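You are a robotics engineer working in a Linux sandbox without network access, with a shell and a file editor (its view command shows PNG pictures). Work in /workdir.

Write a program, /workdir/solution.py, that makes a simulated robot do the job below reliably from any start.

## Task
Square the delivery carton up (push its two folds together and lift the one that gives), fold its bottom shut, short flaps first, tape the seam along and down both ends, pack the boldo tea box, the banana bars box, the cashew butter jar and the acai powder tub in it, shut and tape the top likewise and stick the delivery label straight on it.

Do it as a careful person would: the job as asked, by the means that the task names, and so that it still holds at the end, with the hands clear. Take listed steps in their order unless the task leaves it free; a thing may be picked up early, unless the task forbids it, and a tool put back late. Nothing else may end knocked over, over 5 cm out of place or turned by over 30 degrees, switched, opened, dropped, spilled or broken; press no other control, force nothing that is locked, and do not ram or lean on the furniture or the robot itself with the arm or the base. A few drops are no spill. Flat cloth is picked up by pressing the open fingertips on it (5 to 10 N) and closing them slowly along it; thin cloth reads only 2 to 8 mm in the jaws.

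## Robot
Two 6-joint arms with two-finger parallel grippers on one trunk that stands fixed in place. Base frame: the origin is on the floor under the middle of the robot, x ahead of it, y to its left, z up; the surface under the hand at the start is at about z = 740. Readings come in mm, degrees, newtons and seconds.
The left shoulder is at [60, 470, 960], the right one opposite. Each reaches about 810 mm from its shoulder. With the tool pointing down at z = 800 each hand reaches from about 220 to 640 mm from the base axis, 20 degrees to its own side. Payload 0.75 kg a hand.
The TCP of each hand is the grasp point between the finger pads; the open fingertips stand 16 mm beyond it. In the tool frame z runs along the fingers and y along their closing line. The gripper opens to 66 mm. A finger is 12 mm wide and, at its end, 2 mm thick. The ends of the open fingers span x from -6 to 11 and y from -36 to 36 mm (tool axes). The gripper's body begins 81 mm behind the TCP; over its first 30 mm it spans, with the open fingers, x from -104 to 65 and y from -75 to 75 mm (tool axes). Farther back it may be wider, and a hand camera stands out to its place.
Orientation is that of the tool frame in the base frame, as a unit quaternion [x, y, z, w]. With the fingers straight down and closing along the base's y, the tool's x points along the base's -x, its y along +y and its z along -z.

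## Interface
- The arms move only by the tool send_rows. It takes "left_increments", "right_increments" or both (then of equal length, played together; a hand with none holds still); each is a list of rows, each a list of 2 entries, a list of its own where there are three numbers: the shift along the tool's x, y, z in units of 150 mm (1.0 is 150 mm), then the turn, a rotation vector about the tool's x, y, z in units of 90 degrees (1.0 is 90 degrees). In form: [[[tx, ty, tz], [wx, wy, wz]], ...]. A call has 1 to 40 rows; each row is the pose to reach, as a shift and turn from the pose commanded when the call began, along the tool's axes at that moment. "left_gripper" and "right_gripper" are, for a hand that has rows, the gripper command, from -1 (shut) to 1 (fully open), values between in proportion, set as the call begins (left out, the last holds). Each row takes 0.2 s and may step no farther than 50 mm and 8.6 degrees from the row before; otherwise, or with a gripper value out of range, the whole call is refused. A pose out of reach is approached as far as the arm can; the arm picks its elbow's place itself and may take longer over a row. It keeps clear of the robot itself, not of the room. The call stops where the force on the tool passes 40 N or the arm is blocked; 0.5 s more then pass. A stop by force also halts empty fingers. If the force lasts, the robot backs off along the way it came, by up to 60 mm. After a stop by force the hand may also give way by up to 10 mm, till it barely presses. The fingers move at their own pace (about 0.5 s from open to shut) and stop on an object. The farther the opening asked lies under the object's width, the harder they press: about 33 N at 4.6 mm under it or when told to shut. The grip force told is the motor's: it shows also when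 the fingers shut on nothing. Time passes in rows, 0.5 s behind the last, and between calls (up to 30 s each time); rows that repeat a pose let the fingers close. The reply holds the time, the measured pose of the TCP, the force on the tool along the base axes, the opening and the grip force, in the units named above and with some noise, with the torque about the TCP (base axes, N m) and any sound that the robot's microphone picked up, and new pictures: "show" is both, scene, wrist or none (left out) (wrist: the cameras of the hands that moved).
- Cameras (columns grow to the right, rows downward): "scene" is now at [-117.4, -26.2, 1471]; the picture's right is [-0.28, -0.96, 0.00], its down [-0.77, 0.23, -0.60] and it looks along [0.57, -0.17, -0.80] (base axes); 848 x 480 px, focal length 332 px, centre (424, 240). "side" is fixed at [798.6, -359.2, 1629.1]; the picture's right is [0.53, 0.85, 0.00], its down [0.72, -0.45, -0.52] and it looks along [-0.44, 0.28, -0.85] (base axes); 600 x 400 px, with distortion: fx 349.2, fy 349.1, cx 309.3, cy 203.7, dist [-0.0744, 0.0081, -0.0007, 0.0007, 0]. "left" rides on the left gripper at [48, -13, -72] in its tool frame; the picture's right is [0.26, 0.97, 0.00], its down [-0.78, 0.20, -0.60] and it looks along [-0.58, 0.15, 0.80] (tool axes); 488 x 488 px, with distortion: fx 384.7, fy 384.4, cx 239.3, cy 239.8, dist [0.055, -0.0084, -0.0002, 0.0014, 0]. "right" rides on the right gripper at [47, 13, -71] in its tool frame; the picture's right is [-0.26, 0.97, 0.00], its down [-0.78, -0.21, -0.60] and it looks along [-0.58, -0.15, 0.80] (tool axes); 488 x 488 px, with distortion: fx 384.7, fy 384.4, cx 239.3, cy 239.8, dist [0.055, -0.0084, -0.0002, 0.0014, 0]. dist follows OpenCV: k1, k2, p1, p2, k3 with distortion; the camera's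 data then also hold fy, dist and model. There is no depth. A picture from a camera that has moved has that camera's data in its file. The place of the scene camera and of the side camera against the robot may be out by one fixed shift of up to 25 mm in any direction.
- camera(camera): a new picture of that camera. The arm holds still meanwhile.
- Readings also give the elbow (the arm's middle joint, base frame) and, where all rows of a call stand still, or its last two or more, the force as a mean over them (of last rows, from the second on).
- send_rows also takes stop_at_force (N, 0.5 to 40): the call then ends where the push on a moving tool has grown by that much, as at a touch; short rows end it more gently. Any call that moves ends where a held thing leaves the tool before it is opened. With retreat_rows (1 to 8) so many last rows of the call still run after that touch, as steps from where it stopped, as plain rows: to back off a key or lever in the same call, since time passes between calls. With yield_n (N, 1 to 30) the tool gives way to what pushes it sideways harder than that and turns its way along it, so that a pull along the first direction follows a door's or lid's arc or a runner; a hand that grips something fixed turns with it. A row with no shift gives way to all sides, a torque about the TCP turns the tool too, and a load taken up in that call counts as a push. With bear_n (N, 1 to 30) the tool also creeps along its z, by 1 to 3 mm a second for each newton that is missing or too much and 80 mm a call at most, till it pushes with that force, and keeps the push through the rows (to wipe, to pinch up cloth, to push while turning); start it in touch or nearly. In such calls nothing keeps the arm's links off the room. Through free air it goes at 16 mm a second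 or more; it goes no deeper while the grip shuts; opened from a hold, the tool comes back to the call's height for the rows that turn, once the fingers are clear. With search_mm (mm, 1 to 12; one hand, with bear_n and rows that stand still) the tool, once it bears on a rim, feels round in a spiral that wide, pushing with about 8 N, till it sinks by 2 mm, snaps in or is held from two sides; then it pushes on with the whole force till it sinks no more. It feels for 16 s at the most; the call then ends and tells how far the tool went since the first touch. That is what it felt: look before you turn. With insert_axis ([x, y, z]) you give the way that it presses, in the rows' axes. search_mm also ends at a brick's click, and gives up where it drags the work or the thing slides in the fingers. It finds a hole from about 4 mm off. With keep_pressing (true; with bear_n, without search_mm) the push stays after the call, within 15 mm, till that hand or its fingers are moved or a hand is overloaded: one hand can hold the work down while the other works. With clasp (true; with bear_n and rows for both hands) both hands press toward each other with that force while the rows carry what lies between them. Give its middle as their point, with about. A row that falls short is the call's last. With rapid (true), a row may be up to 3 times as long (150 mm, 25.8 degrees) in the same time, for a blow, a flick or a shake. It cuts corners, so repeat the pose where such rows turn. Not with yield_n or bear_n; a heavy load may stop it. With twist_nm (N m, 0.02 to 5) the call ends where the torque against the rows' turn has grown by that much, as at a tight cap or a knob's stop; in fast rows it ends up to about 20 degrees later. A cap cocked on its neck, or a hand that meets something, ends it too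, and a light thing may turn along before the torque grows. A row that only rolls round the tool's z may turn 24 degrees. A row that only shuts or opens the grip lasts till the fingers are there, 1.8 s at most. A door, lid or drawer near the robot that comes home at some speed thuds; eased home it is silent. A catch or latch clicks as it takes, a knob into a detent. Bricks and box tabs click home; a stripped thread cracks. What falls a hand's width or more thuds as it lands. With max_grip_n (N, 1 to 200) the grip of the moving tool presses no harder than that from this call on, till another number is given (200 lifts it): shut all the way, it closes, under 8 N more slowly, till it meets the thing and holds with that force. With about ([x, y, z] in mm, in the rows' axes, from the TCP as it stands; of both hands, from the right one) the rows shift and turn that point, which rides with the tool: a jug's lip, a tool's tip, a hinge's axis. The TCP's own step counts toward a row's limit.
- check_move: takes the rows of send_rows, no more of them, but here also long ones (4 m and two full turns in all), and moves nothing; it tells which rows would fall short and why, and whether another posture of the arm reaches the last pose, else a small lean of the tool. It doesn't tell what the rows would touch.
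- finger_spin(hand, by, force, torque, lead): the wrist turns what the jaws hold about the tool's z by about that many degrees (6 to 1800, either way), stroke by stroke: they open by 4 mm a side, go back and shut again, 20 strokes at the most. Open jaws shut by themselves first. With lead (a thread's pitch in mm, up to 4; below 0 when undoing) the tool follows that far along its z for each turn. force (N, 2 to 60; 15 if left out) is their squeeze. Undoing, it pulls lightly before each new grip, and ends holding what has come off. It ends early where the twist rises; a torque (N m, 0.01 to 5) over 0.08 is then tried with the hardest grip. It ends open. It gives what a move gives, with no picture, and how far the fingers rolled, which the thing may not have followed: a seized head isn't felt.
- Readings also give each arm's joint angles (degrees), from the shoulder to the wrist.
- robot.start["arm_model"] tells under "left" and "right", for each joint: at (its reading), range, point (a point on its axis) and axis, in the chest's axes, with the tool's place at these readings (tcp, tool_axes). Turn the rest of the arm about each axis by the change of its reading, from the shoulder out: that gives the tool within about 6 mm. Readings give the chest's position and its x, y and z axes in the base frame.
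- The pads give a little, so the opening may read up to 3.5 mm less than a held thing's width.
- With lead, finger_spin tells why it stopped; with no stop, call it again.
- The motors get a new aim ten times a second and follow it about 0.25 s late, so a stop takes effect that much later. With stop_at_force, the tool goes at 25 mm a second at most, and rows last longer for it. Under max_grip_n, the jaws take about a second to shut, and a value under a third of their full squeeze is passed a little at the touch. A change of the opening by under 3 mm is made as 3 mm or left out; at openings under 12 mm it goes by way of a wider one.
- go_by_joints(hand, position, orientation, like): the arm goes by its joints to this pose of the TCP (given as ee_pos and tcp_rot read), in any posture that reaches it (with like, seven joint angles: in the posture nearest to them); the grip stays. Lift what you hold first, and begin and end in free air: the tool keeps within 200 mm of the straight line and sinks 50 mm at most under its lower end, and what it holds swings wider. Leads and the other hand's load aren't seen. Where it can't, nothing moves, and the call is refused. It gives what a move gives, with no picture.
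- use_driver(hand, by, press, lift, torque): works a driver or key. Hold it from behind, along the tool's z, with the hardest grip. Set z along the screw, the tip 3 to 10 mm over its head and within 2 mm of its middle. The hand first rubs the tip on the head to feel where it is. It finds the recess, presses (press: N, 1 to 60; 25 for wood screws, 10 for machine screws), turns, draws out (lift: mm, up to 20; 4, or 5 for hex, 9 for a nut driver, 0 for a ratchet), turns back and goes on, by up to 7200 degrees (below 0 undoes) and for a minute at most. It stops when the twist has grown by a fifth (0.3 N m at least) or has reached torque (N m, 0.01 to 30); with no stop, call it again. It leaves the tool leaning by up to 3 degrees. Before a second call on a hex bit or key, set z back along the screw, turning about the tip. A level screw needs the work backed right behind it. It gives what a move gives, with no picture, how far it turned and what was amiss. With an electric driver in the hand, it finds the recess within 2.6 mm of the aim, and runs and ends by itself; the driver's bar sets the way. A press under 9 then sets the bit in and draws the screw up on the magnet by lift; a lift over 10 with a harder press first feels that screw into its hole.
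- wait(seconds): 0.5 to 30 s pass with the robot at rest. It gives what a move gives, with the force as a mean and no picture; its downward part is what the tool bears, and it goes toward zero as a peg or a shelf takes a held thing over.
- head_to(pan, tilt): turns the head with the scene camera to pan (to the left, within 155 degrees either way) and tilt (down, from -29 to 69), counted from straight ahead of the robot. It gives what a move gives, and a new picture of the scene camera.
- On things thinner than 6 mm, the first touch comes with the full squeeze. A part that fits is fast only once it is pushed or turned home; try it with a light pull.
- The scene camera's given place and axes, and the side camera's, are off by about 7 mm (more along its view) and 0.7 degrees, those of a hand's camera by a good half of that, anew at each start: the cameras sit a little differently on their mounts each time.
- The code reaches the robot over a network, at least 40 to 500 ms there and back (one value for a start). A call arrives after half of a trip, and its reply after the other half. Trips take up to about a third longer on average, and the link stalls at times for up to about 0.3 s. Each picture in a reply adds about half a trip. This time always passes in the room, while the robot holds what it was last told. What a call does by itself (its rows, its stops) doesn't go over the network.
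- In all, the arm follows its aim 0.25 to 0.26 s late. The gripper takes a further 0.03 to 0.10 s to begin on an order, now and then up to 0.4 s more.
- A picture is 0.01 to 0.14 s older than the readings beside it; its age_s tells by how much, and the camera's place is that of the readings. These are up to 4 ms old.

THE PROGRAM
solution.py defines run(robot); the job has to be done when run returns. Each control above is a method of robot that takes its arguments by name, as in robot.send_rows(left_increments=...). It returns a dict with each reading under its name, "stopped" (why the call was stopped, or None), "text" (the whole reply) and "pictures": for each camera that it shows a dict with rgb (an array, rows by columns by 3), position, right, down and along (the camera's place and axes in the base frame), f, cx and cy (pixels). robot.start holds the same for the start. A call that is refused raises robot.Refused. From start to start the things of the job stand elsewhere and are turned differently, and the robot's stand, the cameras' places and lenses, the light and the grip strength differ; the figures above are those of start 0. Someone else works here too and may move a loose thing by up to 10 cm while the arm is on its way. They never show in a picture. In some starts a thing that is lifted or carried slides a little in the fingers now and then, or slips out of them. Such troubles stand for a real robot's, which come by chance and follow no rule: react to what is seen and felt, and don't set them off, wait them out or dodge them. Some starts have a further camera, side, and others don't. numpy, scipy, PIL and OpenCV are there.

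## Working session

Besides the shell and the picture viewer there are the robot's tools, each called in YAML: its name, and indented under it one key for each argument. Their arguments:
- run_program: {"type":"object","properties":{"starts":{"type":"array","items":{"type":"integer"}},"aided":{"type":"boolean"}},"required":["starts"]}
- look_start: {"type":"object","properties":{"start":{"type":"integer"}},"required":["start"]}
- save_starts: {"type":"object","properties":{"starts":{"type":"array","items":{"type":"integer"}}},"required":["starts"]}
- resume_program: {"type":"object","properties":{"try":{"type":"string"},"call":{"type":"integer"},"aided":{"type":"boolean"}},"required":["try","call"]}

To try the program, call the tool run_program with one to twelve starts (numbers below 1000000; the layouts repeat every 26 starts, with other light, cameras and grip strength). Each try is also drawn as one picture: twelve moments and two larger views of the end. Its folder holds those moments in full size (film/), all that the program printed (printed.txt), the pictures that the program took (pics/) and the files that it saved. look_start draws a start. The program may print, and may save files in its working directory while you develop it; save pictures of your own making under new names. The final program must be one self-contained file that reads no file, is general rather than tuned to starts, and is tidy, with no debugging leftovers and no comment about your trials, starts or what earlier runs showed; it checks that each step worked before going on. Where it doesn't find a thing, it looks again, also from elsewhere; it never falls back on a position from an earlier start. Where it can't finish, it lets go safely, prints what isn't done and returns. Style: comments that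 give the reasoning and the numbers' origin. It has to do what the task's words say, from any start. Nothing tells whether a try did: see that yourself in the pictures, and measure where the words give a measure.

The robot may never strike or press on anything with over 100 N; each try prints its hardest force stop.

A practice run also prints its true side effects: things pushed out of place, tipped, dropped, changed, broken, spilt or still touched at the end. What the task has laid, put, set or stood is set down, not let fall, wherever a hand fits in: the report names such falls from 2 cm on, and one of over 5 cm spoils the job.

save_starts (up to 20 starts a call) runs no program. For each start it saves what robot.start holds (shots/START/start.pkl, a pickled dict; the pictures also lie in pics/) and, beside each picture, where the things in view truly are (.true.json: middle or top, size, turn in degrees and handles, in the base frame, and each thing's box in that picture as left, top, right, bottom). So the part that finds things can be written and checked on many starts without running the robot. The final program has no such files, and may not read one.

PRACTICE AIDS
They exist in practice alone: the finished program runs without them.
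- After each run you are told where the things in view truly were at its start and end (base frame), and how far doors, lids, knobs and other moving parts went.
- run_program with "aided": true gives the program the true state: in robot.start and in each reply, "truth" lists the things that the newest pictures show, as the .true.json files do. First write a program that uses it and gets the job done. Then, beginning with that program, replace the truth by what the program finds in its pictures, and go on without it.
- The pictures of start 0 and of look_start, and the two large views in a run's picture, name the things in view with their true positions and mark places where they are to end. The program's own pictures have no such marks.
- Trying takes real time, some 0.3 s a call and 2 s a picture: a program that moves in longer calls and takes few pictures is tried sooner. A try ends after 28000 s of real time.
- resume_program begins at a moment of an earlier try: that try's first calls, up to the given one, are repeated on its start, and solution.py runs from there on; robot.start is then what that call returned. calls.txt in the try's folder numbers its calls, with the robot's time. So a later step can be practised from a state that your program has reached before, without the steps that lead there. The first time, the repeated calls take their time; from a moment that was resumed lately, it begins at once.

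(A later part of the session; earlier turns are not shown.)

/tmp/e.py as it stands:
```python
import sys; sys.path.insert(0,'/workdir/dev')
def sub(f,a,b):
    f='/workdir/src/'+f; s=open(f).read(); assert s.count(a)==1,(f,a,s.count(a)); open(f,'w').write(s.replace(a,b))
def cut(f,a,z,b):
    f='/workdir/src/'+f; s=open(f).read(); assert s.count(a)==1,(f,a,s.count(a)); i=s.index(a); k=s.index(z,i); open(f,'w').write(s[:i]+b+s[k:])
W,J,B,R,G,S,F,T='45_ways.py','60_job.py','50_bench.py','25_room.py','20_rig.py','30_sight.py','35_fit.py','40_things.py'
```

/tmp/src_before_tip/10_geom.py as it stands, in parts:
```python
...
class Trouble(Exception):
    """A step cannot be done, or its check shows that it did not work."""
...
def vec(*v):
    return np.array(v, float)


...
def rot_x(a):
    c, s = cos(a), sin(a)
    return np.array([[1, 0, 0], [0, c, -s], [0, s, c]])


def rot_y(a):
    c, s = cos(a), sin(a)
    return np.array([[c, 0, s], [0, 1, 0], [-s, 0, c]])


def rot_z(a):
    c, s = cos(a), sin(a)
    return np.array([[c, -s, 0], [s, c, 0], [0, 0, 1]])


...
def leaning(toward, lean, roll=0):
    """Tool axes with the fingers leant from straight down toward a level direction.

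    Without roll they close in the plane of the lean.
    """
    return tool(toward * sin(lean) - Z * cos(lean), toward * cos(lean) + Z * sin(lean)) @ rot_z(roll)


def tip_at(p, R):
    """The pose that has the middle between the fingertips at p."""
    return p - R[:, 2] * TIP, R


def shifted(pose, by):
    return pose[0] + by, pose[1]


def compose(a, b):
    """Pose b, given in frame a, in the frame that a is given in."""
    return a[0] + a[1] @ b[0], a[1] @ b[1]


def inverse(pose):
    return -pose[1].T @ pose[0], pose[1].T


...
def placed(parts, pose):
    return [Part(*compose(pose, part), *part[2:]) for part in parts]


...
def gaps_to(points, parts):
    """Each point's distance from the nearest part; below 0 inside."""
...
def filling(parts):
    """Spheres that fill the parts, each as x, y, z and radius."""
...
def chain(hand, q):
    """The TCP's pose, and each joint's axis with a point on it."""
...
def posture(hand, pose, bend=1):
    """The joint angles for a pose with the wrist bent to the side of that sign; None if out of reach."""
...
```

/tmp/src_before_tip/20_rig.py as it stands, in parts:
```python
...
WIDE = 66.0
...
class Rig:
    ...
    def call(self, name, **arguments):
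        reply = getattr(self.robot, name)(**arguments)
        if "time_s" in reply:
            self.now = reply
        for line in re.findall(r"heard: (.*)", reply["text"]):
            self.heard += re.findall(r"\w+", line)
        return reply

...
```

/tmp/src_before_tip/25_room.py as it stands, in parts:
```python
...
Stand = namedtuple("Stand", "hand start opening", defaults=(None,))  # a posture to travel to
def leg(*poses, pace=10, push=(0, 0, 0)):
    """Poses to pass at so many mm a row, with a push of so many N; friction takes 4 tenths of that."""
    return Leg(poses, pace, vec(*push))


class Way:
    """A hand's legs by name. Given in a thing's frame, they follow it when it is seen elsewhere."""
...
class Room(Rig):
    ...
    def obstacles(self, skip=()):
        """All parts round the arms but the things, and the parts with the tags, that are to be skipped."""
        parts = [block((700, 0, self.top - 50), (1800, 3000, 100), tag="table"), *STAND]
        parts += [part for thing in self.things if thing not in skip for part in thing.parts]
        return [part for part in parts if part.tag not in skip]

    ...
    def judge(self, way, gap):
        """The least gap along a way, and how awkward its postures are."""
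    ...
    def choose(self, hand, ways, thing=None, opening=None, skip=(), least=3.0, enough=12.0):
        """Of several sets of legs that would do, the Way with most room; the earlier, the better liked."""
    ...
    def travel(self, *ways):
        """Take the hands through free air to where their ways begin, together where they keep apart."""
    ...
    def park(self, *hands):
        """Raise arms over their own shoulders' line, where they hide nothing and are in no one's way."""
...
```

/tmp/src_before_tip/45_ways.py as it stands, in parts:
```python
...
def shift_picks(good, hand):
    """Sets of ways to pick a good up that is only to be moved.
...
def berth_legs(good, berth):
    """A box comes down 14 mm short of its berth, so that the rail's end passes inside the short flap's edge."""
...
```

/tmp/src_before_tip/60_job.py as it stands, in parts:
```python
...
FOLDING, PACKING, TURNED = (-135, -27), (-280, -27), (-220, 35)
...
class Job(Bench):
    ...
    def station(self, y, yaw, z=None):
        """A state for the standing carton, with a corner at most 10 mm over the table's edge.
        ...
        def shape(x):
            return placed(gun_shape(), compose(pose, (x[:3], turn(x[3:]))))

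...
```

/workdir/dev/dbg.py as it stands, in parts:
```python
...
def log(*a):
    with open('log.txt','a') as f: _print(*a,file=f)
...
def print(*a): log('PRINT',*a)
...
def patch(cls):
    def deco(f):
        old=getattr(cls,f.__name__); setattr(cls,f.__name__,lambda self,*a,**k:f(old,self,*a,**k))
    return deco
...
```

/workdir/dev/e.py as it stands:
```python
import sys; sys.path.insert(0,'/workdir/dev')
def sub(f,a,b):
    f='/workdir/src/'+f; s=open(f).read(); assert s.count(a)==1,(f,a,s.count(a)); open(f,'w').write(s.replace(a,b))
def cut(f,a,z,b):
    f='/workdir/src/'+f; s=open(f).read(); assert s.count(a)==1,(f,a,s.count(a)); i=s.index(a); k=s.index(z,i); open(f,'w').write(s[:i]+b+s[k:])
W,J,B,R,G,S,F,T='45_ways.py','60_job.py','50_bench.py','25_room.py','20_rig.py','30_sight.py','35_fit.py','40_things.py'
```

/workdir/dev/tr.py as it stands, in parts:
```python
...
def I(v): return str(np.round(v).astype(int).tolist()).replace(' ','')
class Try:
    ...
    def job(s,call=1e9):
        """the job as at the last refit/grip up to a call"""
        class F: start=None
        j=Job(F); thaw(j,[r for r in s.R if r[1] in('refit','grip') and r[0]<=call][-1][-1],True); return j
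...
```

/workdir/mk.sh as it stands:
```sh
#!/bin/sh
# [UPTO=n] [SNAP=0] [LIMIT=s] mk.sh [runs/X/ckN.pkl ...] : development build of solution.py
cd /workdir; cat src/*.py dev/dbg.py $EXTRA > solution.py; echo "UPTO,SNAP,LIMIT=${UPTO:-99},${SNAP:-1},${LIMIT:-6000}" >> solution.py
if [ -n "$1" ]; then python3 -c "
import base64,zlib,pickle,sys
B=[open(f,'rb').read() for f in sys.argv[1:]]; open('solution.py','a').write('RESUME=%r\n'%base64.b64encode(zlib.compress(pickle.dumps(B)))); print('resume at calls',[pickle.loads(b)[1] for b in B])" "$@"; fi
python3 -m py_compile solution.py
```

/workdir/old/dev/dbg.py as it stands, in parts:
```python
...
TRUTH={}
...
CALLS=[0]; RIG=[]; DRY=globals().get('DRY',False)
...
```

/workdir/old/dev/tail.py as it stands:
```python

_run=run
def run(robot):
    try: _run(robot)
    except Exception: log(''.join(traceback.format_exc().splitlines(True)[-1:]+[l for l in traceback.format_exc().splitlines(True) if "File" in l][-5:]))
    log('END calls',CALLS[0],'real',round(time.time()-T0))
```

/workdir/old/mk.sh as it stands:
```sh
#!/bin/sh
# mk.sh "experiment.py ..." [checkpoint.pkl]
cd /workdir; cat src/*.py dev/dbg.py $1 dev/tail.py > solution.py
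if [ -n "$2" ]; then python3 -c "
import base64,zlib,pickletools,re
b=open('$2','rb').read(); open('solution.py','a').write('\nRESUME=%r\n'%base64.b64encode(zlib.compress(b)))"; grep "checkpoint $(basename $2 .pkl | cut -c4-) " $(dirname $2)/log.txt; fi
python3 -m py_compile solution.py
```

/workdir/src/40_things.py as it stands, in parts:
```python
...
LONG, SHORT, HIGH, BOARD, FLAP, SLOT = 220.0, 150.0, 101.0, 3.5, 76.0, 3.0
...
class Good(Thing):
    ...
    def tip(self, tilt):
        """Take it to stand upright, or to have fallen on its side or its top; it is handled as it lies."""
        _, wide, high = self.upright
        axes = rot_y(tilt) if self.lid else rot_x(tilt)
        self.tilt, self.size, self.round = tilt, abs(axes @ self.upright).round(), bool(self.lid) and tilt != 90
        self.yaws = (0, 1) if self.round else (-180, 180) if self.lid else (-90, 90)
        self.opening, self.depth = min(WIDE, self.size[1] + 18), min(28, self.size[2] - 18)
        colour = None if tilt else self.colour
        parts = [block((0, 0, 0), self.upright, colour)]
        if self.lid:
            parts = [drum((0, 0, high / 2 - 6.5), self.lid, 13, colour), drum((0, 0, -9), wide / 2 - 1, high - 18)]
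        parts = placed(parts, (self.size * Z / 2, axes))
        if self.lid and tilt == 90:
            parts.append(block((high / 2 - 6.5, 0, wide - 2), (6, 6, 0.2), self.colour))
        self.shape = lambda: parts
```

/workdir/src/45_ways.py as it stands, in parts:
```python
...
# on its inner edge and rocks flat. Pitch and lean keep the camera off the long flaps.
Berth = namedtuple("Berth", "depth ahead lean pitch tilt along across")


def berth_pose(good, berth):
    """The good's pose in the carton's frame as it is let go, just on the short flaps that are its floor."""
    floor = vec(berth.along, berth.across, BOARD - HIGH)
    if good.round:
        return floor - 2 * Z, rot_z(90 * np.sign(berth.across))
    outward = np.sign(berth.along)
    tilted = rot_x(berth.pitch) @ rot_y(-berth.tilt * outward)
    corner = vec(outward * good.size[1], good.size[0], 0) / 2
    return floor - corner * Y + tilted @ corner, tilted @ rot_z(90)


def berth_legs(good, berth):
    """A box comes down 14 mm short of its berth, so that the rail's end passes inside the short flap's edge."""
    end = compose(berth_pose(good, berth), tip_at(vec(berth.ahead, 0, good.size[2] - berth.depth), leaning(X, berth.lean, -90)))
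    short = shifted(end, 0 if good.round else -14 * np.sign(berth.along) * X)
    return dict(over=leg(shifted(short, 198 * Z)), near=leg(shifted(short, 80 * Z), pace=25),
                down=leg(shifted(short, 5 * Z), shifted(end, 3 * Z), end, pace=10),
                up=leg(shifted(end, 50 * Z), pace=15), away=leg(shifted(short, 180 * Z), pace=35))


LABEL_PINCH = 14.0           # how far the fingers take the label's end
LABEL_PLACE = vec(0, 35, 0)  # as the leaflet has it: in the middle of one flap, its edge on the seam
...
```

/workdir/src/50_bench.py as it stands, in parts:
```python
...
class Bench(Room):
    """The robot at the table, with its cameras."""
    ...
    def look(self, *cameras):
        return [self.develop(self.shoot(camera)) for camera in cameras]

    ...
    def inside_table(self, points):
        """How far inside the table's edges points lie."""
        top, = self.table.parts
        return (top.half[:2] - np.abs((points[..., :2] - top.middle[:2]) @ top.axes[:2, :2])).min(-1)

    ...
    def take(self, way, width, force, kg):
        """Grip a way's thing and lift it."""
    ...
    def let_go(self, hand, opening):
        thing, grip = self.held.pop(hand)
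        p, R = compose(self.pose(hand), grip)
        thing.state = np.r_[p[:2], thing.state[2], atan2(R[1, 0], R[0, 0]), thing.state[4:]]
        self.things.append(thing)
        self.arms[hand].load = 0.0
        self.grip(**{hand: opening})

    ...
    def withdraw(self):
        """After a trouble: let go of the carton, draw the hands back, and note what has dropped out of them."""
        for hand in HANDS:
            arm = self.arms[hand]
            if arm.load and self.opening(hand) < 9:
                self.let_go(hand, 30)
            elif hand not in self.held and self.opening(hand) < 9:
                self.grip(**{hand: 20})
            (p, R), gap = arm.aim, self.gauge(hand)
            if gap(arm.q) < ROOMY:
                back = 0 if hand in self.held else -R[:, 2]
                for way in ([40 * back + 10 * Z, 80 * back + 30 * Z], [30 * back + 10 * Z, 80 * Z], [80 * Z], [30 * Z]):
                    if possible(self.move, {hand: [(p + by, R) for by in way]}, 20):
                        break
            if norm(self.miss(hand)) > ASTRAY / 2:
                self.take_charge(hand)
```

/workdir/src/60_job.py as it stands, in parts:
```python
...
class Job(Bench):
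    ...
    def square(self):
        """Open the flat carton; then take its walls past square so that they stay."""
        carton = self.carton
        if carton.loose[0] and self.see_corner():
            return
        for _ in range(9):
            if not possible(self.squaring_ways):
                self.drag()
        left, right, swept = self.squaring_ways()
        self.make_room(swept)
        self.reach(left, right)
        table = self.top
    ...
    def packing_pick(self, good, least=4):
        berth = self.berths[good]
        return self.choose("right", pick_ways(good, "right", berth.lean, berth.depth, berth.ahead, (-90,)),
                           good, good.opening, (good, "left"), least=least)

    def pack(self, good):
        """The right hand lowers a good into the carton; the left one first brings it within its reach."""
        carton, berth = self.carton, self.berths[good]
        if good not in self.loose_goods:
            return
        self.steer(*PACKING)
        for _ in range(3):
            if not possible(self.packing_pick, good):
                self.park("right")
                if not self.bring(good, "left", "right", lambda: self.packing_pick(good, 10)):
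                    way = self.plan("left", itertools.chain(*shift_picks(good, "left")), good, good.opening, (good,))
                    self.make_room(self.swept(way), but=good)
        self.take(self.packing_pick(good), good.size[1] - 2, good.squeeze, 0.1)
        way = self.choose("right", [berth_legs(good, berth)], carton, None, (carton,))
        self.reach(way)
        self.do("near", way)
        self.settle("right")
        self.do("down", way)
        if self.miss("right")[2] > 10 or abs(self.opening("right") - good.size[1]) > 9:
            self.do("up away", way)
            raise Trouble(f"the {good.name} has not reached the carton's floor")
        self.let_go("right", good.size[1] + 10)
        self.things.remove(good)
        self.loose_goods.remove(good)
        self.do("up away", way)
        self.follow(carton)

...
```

```bash
cd /workdir && cat src/20_rig.py
```

```text
# -------------------------------------------------------------------- motion
# How the soft joints miss their aim, fitted to aimed and read joint angles:
# degrees per N m of weight, and the lag by friction, which grows with the
# weight at the shoulder.
SAG = vec(0, 0.16, 0.08, 0.65, 0.27, 0)
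LAG = vec(0.14, 0.14, 0.42, 0.25, 0.28, 0.2)
LAG_PER_NM = vec(0, 0.095, 0, 0, 0, 0)
GIVE = vec(0.45, 0.13, 0.13, 0.4, 0.6, 0)  # degrees per N m, from pressing on a table
ROW_MM, ROW_DEG, ROW_JOINT = 45.0, 7.6, 14.0  # a row's limits, less room for that correction
WIDE = 66.0
ASTRAY = 25.0  # in free air no hand misses its aim by that much, unless the robot has dropped its command


def split_rows(start, rows):
    """Rows, each a pose for every hand, with more put in where a step is too long."""
    split = [start]
    for row in rows:
        legs = list(zip(split[-1], row))
        parts = 1 + int(max(max(norm(b[0] - a[0]) / 49.5, norm(turn_of(a[1].T @ b[1])) / 8.4) for a, b in legs))
        split += [[between(a, b, (k + 1) / parts) for a, b in legs] for k in range(parts)]
    return split[1:]


def giving(hand, q, push):
    """The degrees by which the joints give way under a push of the tool."""
    (p, _), axes, points = chain(hand, q)
    return GIVE * (np.cross(p - points, push) * axes).sum(1) / 1000


class Arm:
    """One arm's aim, and the command that brings the soft joints there."""

    def __init__(self, hand):
        self.hand = hand
        self.zero = np.zeros(6)  # true joint angles less their readings
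        self.way = np.zeros(6)   # which way each joint last moved
        self.trim = np.zeros(6)  # what settling has added to the aim
        self.load = 0.0          # kg in the hand
        self.push = np.zeros(3)  # N that the tool is to press with
        self.q = None            # the joint angles aimed at
        self.sent = None         # the pose that the robot holds as commanded

    @property
    def aim(self):
        return forward(self.hand, self.q)

    def command(self, q):
        self.way = np.clip(self.way + (q - self.q) / 0.2, -1, 1)
        self.trim = self.trim * np.exp(-np.abs(q - self.q).max() / 60)  # it holds for one posture only
        self.q = q
        torques = weight_torques(self.hand, q, self.load)
        lag = (LAG + LAG_PER_NM * np.abs(torques)) * self.way
        return q + self.trim - self.zero - SAG * torques + lag + giving(self.hand, q, self.push)


class Rig:
    """The robot, moved by true poses in the base frame."""

    def __init__(self, robot):
        self.robot = robot
        self.now = robot.start
        self.arms = {hand: Arm(hand) for hand in HANDS}
        self.heard = []

    def call(self, name, **arguments):
        reply = getattr(self.robot, name)(**arguments)
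        if "time_s" in reply:
            self.now = reply
        for line in re.findall(r"heard: (.*)", reply["text"]):
            self.heard += re.findall(r"\w+", line)
        return reply

    def read_joints(self, hand):
        return np.delete(vec(*self.now[hand + "_joint angles"]), 2)

    def read_pose(self, hand):
        return vec(*self.now[hand + "_ee_pos"]), Rotation.from_quat(self.now[hand + "_tcp_rot"]).as_matrix()

    def joints(self, hand):
        return self.read_joints(hand) + self.arms[hand].zero

    def pose(self, hand):
        """Where the TCP truly is. The read pose is finer than the rounded joint angles."""
        (p, R), (p0, R0) = forward(hand, self.joints(hand)), forward(hand, self.read_joints(hand))
        read = self.read_pose(hand)
        return read[0] + p - p0, R @ R0.T @ read[1]

    def miss(self, hand):
        return self.pose(hand)[0] - self.arms[hand].aim[0]

    def opening(self, hand):
        return self.now[hand + "_opening"]

    def swing(self, hand, q):
        """Go to a posture by the robot's own joint move, which also crosses a straight wrist."""
        arm = self.arms[hand]
        if arm.q is None:
            arm.q = self.joints(hand)
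        before = arm.q, arm.way, arm.trim
        arm.trim, arm.push = np.zeros(6), np.zeros(3)
        command = arm.command(q)
        p, R = forward(hand, command)
        try:
            reply = self.call("go_by_joints", hand=hand, position=p.tolist(),
                              orientation=Rotation.from_matrix(R).as_quat().tolist(),
                              like=np.insert(command, 2, 0).tolist())
        except self.robot.Refused as why:
            arm.q, arm.way, arm.trim = before
            raise Trouble(f"the {hand} arm refuses a joint move: {why}")
        arm.sent = p, R
        if reply["stopped"]:
            self.lose_track(reply["stopped"])

    def lose_track(self, why):
        """After a stop the robot takes the measured poses as the commanded ones."""
        for hand, arm in self.arms.items():
            arm.q, arm.sent, arm.trim = self.joints(hand), self.read_pose(hand), np.zeros(6)
        raise Trouble(f"a move was stopped: {why}")

    def play(self, tracks, grip=None, push=None, **options):
        """Send tracks of joint angles, a row each. By hand: grip, openings in mm; push, forces in N."""
        for hand in tracks:
            self.arms[hand].push = (push or {}).get(hand, np.zeros(3))
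        rows = [[forward(hand, self.arms[hand].command(q)) for hand, q in zip(tracks, step)]
                for step in zip(*tracks.values())]
        for _ in range(len(rows) // 20 + 8):
            rows = split_rows([self.arms[hand].sent for hand in tracks], rows)
            arguments = {key: value for key, value in options.items() if key != "show" or len(rows) <= 40}
            for hand, poses in zip(tracks, zip(*rows[:40])):
                p0, R0 = self.arms[hand].sent
                arguments[hand + "_increments"] = [
                    [(R0.T @ (p - p0) / 150).tolist(), (turn_of(R0.T @ R) / 90).tolist()] for p, R in poses]
                if grip and hand in grip:
                    arguments[hand + "_gripper"] = float(2 * grip[hand] / WIDE - 1)
            try:
                reply, done = self.call("send_rows", **arguments), 40
            except self.robot.Refused as why:
                for hand in tracks:
                    self.arms[hand].q = self.joints(hand)
                raise Trouble(f"a move was refused: {why}")
            for hand, pose in zip(tracks, rows[:40][-1]):
                self.arms[hand].sent = self.read_pose(hand) if reply["stopped"] else pose
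            # A board that touches both open fingers counts as held, and the call ends when it leaves one.
            loss = re.search(r"row (\d+) \((\w+) hand\): the held thing left", reply["stopped"] or "")
            if loss and not self.arms[loss[2]].load:
                done = max(0, int(loss[1]) - 2)
            elif reply["stopped"] or "out of reach" in reply["text"]:
                self.lose_track(reply["stopped"] or "a row fell short")
            rows = rows[done:]
            if not rows:
                return reply
        self.lose_track("something keeps catching in the fingers")

    def tracks(self, ways, pace=ROW_MM, start=None):
        """Joint angles along straight lines through each hand's poses, the hands in step."""
        q = {hand: (start or {}).get(hand, self.arms[hand].q) for hand in ways}
        tracks = {hand: [] for hand in ways}
        for leg in range(len(next(iter(ways.values())))):
            ends = {hand: (forward(hand, q[hand]), ways[hand][leg]) for hand in ways}
            rows = max(max(norm(b[0] - a[0]) / pace, norm(turn_of(a[1].T @ b[1])) / ROW_DEG)
                       for a, b in ends.values())
            step = 1 / max(1, np.ceil(rows - 1e-6))
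            done = 0.0
            while done < 1 - 1e-6:
                # Near a straight wrist the forearm spins fast, so the row is cut down.
                for share in (1, 0.5, 0.25, 0.12):
                    t = min(1.0, done + step * share)
                    new = {hand: posture(hand, between(*ends[hand], t), q[hand][4]) for hand in ways}
                    if all(new[hand] is not None and np.abs(new[hand] - q[hand]).max() < ROW_JOINT
                           for hand in ways):
                        break
                else:
                    raise Trouble("out of reach: " + ", ".join(
                        f"{hand} {ends[hand][1][0].round()} from {q[hand].round()}" for hand in ways))
                q, done = new, t
                for hand in ways:
                    tracks[hand].append(q[hand])
        return tracks

    def move(self, ways, pace=ROW_MM, grip=None, push=None):
        """Move each hand through its list of poses; pace is in mm a row."""
        return self.play(self.tracks(ways, pace), grip, push)

    def grip(self, rows=3, force=200, **openings):
        """Set openings. The rows give a late gripper time: 0.5 s to begin and 0.5 s to shut."""
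        return self.play({hand: [self.arms[hand].q] * rows for hand in openings}, openings, max_grip_n=force)

    def settle(self, *hands, within=1.5):
        """Correct what the joints still miss their aim by. Only for a hand in free air."""
        for _ in range(2):
            off = [hand for hand in hands if norm(self.miss(hand)) > within]
            if not off:
                return
            if max(norm(self.miss(hand)) for hand in off) > ASTRAY:
                raise Trouble("an arm is not where it was sent")
            for hand in off:
                arm = self.arms[hand]
                error = np.clip(arm.q - self.joints(hand), -1.5, 1.5)
                error[np.abs(error) < 0.12] = 0
                arm.trim = arm.trim + error
                arm.way = np.where(error != 0, np.sign(error), arm.way)
            self.play({hand: [self.arms[hand].q] for hand in off})
```

```bash
cd /workdir/dev && python3 - <<'E'
from e import *
cut(W,'''def berth_pose(good, berth):''','''LABEL_PINCH =''','''def fitted(berth, good):
    """A berth for a good as it lies; on its side it takes more of the floor."""
    more = good.size - good.upright
    return berth._replace(depth=good.depth if more[0] else berth.depth, ahead=berth.ahead + more[0] / 3,
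                          along=berth.along - np.sign(berth.along) * more[1] / 2,
                          across=berth.across - np.sign(berth.across) * more[0] / 3)


def berth_pose(good, berth):
    """The good's pose in the carton's frame as it is let go, just on the short flaps that are its floor."""
    floor = vec(berth.along, berth.across, BOARD - HIGH)
    if good.lid:
        return floor - 2 * Z, rot_z(90 * np.sign(berth.across))
    outward = np.sign(berth.along)
    tilted = rot_x(berth.pitch) @ rot_y(-berth.tilt * outward)
    corner = vec(outward * good.size[1], good.size[0], 0) / 2
    return floor - corner * Y + tilted @ corner, tilted @ rot_z(90)


def berth_ways(good, berth):
    """A box comes down 14 mm short of its berth, so that the rail's end passes inside the short flap's edge.

    A good on its side is let go as low as the flaps allow the hand to come.
    """
    grasp = tip_at(vec(berth.ahead, 0, good.size[2] - berth.depth), leaning(X, berth.lean, -90))
    for above in (0, 6, 12, 18) if good.tilt else (0,):
        end = shifted(compose(berth_pose(good, berth), grasp), above * Z)
        short = shifted(end, 0 if good.lid else -14 * np.sign(berth.along) * X)
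        yield dict(over=leg(shifted(short, 198 * Z)), near=leg(shifted(short, 80 * Z), pace=25),
                   down=leg(shifted(short, 5 * Z), shifted(end, 3 * Z), end, pace=10),
                   up=leg(shifted(end, 50 * Z), pace=15), away=leg(shifted(short, 180 * Z), pace=35))


''')
sub(T,"min(28, self.size[2] - 18)","wide / 2 + 5 if self.lid and tilt == 90 else min(28, self.size[2] - 18)")
sub(J,"        berth = self.berths[good]\n","        berth = fitted(self.berths[good], good)\n")
sub(J,"        carton, berth = self.carton, self.berths[good]\n","        carton = self.carton\n")
sub(J,"[berth_legs(good, berth)]","berth_ways(good, fitted(self.berths[good], good))")
sub(J,'self.let_go("right", good.size[1] + 10)','self.let_go("right", min(WIDE, good.size[1] + 10))')
sub(B,'''draw the hands back, and note what has dropped out of them."""
''','''draw the hands back, and note what has dropped out of them."""
        self.call("wait", seconds=1.5)  # by then emptied fingers have shut
''')
E
cat > tp3.py <<'E'
from tr import *
t=Try('087_start26'); j=t.job(); c=j.carton; c.state=np.r_[j.station(*PACKING,j.top+BOARD+HIGH),0,0,0,0,90]; j.things=[c]
for g,b in j.berths.items():
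  for tilt in g.tilts:
    g.tip(tilt); B=fitted(b,g); j.now['right_opening']=g.size[1]+10; j.held={}
    gauge=j.gauge('right',None,('left',)); out=[]
    for legs in berth_ways(g,B):
        out.append(max(j.judge(Way('right',legs,c,None,bend),gauge)[0] for bend in(1,-1)))
    P=filling(placed(g.shape(),berth_pose(g,B)))
    print(g.name,tilt,g.size,np.round(out),'extent',I((P[:,:3]-P[:,3:]).min(0)),I((P[:,:3]+P[:,3:]).max(0)))
E
python3 tp3.py; grep -n "wait" stubs.py ../dry.py | head
```

```text
boldo tea box 0 [100.  50.  60.] [2.] extent [-91,-42,-93] [-32,63,-17]
boldo tea box 90 [100.  60.  50.] [-2. -1. -1. -1.] extent [-96,-41,-93] [-30,63,-24]
banana bars box 0 [100.  45.  42.] [-1.] extent [30,-42,-93] [78,61,-32]
banana bars box 90 [100.  42.  45.] [1. 1. 1. 1.] extent [30,-42,-93] [76,61,-30]
cashew butter jar 0 [54. 54. 66.] [4.] extent [-29,-62,-100] [21,-12,-34]
cashew butter jar 90 [66. 54. 54.] [-21. -17. -11.  -5.] extent [-29,-66,-98] [21,0,-47]
cashew butter jar 180 [54. 54. 66.] [ 4. 10. 11. 11.] extent [-29,-62,-100] [21,-12,-34]
acai powder tub 0 [52. 52. 75.] [8.] extent [-25,16,-100] [17,58,-24]
acai powder tub 90 [75. 52. 52.] [-22. -17. -12.  -6.] extent [-25,-8,-95] [17,67,-49]
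acai powder tub 180 [52. 52. 75.] [ 8. 11. 11. 11.] extent [-25,16,-100] [17,58,-24]
```

```bash
cd /workdir/dev && cat > tp4.py <<'E'
from tr import *
t=Try('087_start26'); j=t.job(); c=j.carton; c.state=np.r_[j.station(*PACKING,j.top+BOARD+HIGH),0,0,0,0,90]; j.things=[c]
for g,b in list(j.berths.items())[2:]:
  g.tip(90)
  for ahead in (7,14,20):
   for lean in (22,28,34,40):
    B=fitted(b,g)._replace(lean=lean,ahead=ahead); j.now['right_opening']=g.size[1]+10; j.held={}
    gauge=j.gauge('right',None,('left',)); out=[]
    for legs in berth_ways(g,B):
        out.append(max(j.judge(Way('right',legs,c,None,bend),gauge)[0] for bend in(1,-1)))
    print(g.name,ahead,lean,np.round(out))
E
python3 tp4.py; grep -n "def " ../dry.py
```

```text
cashew butter jar 7 22 [-23. -17. -11.  -5.]
cashew butter jar 7 28 [-8. -5. -1.  3.]
cashew butter jar 7 34 [-18. -18. -18. -15.]
cashew butter jar 7 40 [-33. -33. -33. -33.]
cashew butter jar 14 22 [-23. -17. -11.  -5.]
cashew butter jar 14 28 [-15. -11.  -6.  -0.]
cashew butter jar 14 34 [-13. -11. -11.  -9.]
cashew butter jar 14 40 [-26. -26. -26. -26.]
cashew butter jar 20 22 [-19. -15. -10.  -4.]
cashew butter jar 20 28 [-19. -14.  -8.  -2.]
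cashew butter jar 20 34 [-12.  -6.  -5.  -4.]
cashew butter jar 20 40 [-24. -20. -20. -20.]
acai powder tub 7 22 [-22. -17. -12.  -6.]
acai powder tub 7 28 [-6. -5. -4. -1.]
acai powder tub 7 34 [-22. -22. -22. -19.]
acai powder tub 7 40 [-37. -37. -37. -37.]
acai powder tub 14 22 [-25. -19. -13.  -7.]
acai powder tub 14 28 [-12.  -9.  -4.   0.]
acai powder tub 14 34 [-15. -15. -15. -13.]
acai powder tub 14 40 [-30. -30. -30. -30.]
acai powder tub 20 22 [-23. -18. -12.  -6.]
acai powder tub 20 28 [-17. -13.  -8.  -2.]
acai powder tub 20 34 [-13.  -9.  -9.  -7.]
acai powder tub 20 40 [-24. -24. -24. -24.]
5:def one(s):
10:        def __init__(self): self.start=pickle.load(open(f'/workdir/shots/{s}/start.pkl','rb')); self.t=0; self.o={h:66 for h in G['HANDS']}
11:        def __getattr__(self,name):
12:            def f(**a):
```

```bash
cd /workdir/dev && python3 - <<'E'
from e import *
cut(W,'''def fitted(berth, good):''','''def berth_pose''','''def fitted(berth, good):
    """A berth for a good as it lies. The long flaps keep the hand from taking a lying pot down the last 10 mm."""
    if good.lid and not good.round:
        return berth._replace(depth=good.depth, ahead=7, lean=28, across=0.8 * berth.across, above=10)
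    return berth._replace(along=berth.along - np.sign(berth.along) * (good.size[1] - good.upright[1]) / 2)


''')
cut(W,'''def berth_ways(good, berth):''','''LABEL_PINCH =''','''def berth_legs(good, berth):
    """A box comes down 14 mm short of its berth, so that the rail's end passes inside the short flap's edge."""
    end = compose(berth_pose(good, berth), tip_at(vec(berth.ahead, 0, good.size[2] - berth.depth), leaning(X, berth.lean, -90)))
    short = shifted(end, 0 if good.lid else -14 * np.sign(berth.along) * X)
    return dict(over=leg(shifted(short, 198 * Z)), near=leg(shifted(short, 80 * Z), pace=25),
                down=leg(shifted(short, 5 * Z), shifted(end, 3 * Z), end, pace=10),
                up=leg(shifted(end, 50 * Z), pace=15), away=leg(shifted(short, 180 * Z), pace=35))


''')
sub(W,'"depth ahead lean pitch tilt along across")','"depth ahead lean pitch tilt along across above", defaults=(-2,))')
sub(W,"return floor - 2 * Z, rot_z","return floor + berth.above * Z, rot_z")
sub(J,"berth_ways(good, fitted(self.berths[good], good))","[berth_legs(good, fitted(self.berths[good], good))]")
E
cat stubs.py; cat ../dry.py
```

```text
class V: id=0
def calibrate(self):
    for h in HANDS: self.arms[h].q=self.joints(h); self.arms[h].sent=self.read_pose(h)
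    self.park(*HANDS); return [V]
def search(self,thing,view,cells=None,yaws=None,more=()):
    if not thing.state[:2].any(): thing.state=np.r_[L[thing.name],thing.state[len(L[thing.name]):]]
    return True
def find_table(self,v): self.table.state=L['table']
Bench.calibrate=calibrate; Bench.search=search; Bench.find_table=find_table
Bench.look=lambda self,*c:[V]*len(c); Bench.refit=lambda *a,**k:True; Bench.scan=lambda *a,**k:None
Job.check_gun=lambda *a:None; Job.strip_shows=lambda *a:True
def sc(self): self.carton.state[4]=88; return True
Job.see_corner=sc
_roll=Job.roll; Job.roll=lambda *a:_roll(*a) or True
Job.break_open=lambda self,l,r:self.do('squeeze start',l,r) or True
_sd=Bench.set_down
def set_down(self,way): t=self.held[way.hand][0]; s=t.state; _sd(self,way); t is self.gun or log('SHIFT',way.hand,t.name,I(s),I(t.state))
Bench.set_down=set_down
G['paint']=lambda *a:[1]
Job.see_strip=lambda *a:None
import os as _os
if _os.environ.get('OFF'):
    _o=[float(v) for v in _os.environ['OFF'].split(',')]
    _st=Job.station; Job.station=lambda self,*a: _st(self,*a)+vec(_o[0],_o[1],0,_o[2])
#!/usr/bin/env python3
"""dry.py start..: runs solution.py on an ideal fake robot with perception stubbed; logs in /tmp/dry/N/log.txt"""
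import os; os.environ['OMP_NUM_THREADS']=os.environ['OPENBLAS_NUM_THREADS']='1'
import sys,pickle,json,glob,shutil,numpy as np
def one(s):
    G={'__name__':'sol','DRY':True}; exec(compile(open(os.environ.get('SOL','/workdir/solution.py')).read(),'/workdir/solution.py','exec'),G)
    d=f'/tmp/dry/{s}'+os.environ.get('OFF',''); shutil.rmtree(d,True); os.makedirs(d); os.chdir(d); L=pickle.load(open(f'/workdir/data/layout{s}.pkl','rb'))
    class Fake:
        class Refused(Exception): pass
        def __init__(self): self.start=pickle.load(open(f'/workdir/shots/{s}/start.pkl','rb')); self.t=0; self.o={h:66 for h in G['HANDS']}
        def __getattr__(self,name):
            def f(**a):
                r=dict(self.start,truth=[],text='',stopped=None); rig=G['RIG'][0]
                self.t+=.8+.2*len(a.get('left_increments') or a.get('right_increments') or [])+a.get('seconds',0)
                for h in G['HANDS']:
                    q=rig.arms[h].q-rig.arms[h].zero; p,R=G['forward'](h,q)
                    if h+'_gripper' in a:
                        w=[getattr(t,'size',[0,20 if t is rig.gun else 3.5])[1] for t in rig.things if G['gaps_to'](p[None],t.parts)[0]<4]
                        self.o[h]=max([33*(a[h+'_gripper']+1)]+w)
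                    r[h+'_opening']=self.o[h]; r[h+'_gripper_force']=22+s%2*11; r[h+'_ee_pos']=p; r[h+'_tcp_rot']=G['Rotation'].from_matrix(R).as_quat(); r[h+'_joint angles']=np.insert(q,2,0)
                r['time_s']=self.t; return r
            return f
    exec(open('/workdir/dev/stubs.py').read(),dict(G,G=G,L=L))
    G['run'](Fake()); T=open('log.txt').read().split('\n'); k=[i for i,l in enumerate(T) if l.startswith('==')][-1]
    return f'{s}: {T[k]} shifts {sum("SHIFT" in l for l in T)} exc {sum("EXC" in l for l in T)} | '+'\n'.join(l for l in T[k:] if l.startswith(('  EXC','  WHY','    {','    [','END','PRINT')))
if __name__=='__main__':
    from multiprocessing import Pool
    S=list(map(int,sys.argv[1:])) or range(26)
    seen=set()
    for r in (Pool(2,maxtasksperchild=1).imap(one,S) if len(S)>1 else map(one,S)):
        L=r.split('\n'); key=L[0].split('|')[1]
        print(r if key not in seen or 'EXC' not in key else L[0].split('|')[0]+'(same) '+key[-60:],flush=True); seen.add(key)
```

```bash
cd /workdir && cat >> dev/stubs.py <<'E'
Bench.search_fallen=search
if _os.environ.get('TIP'):
    _sv=Job.survey
    def survey(self):
        _sv(self); rng=np.random.default_rng(int(self.carton.state[0]))
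        for g in self.berths: g.tip(90); g.state[3]=rng.uniform(-180,180)
    Job.survey=survey
E
./mk.sh && TIP=1 REC=1 timeout 500 ./dry.py 0 1 2 3 4 5 6 7 8 9 | cut -c1-250
```

```text
0: == 12 stick the label on #349 t825 real 30 shifts 5 exc 0 | END #378 t884 real 32
1: == 12 stick the label on #385 t876 real 32 shifts 7 exc 0 | END #414 t934 real 33
2: == 12 stick the label on #342 t816 real 35 shifts 5 exc 0 | END #371 t877 real 36
3: == 12 stick the label on #366 t861 real 30 shifts 7 exc 0 | END #395 t920 real 31
4: == 12 stick the label on #378 t893 real 35 shifts 8 exc 0 | END #407 t952 real 36
5: == 12 stick the label on #359 t828 real 30 shifts 6 exc 0 | END #388 t888 real 31
6: == 12 stick the label on #363 t848 real 36 shifts 6 exc 0 | END #392 t908 real 38
7: == 12 stick the label on #365 t848 real 37 shifts 6 exc 2 | END #407 t942 real 39
8: == 12 stick the label on #348 t806 real 36 shifts 6 exc 0 | END #377 t866 real 37
9: == 12 stick the label on #361 t830 real 31 shifts 6 exc 0 | END #390 t890 real 32
```

```bash
cd /workdir && cat > dev/drop.py <<'E'
# topple a pot, and in half of the starts the tea box, before the job
class Dev3:
  @patch(Job)
  def stages(old,job):
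    S=old(job); rng=np.random.default_rng(int(job.now['left_ee_pos'][0]*10))
    def drop(good):
        if job.troubles: return
        pick=job.choose('left',itertools.chain(*shift_picks(good,'left')),good,good.opening,(good,))
        job.take(pick,good.size[1],good.squeeze,.1); grip=job.held['left'][1]; gauge=job.gauge('left')
        for _ in range(6000):
            p=vec(rng.uniform(330,560),rng.uniform(-20,500),rng.uniform(780,830)); R=rot_z(rng.uniform(0,360))@(rot_y(rng.choice([-65,65])) if good.round else rot_x(rng.choice([-75,75])))
            q=posture('left',compose((p,R),inverse(grip)),job.arms['left'].q[4])
            if q is not None and job.inside_table(p)>130 and gaps_to(p[None]*(1,1,0)+750*Z,job.obstacles(('table',)))[0]>85 and gauge(q)>10: break
        else: raise Trouble('no place')
        job.travel(Stand('left',q)); job.let_go('left',66); job.withdraw(); job.park('left'); job.look('scene'); log('DROPPED',good.name,CALLS[0],I(p),I(TRUTH[good.name]['centre']),TRUTH[good.name]['tilt'])
        raise Trouble('dropped')
    G=list(job.berths)
    return S[:1]+[('x',lambda g=g:drop(g)) for g in [G[2+rng.integers(2)]]+G[:rng.integers(2)]]+S[1:]
E
SNAP=0 LIMIT=6000 EXTRA=dev/drop.py ./mk.sh
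```

```text
(no output)
```

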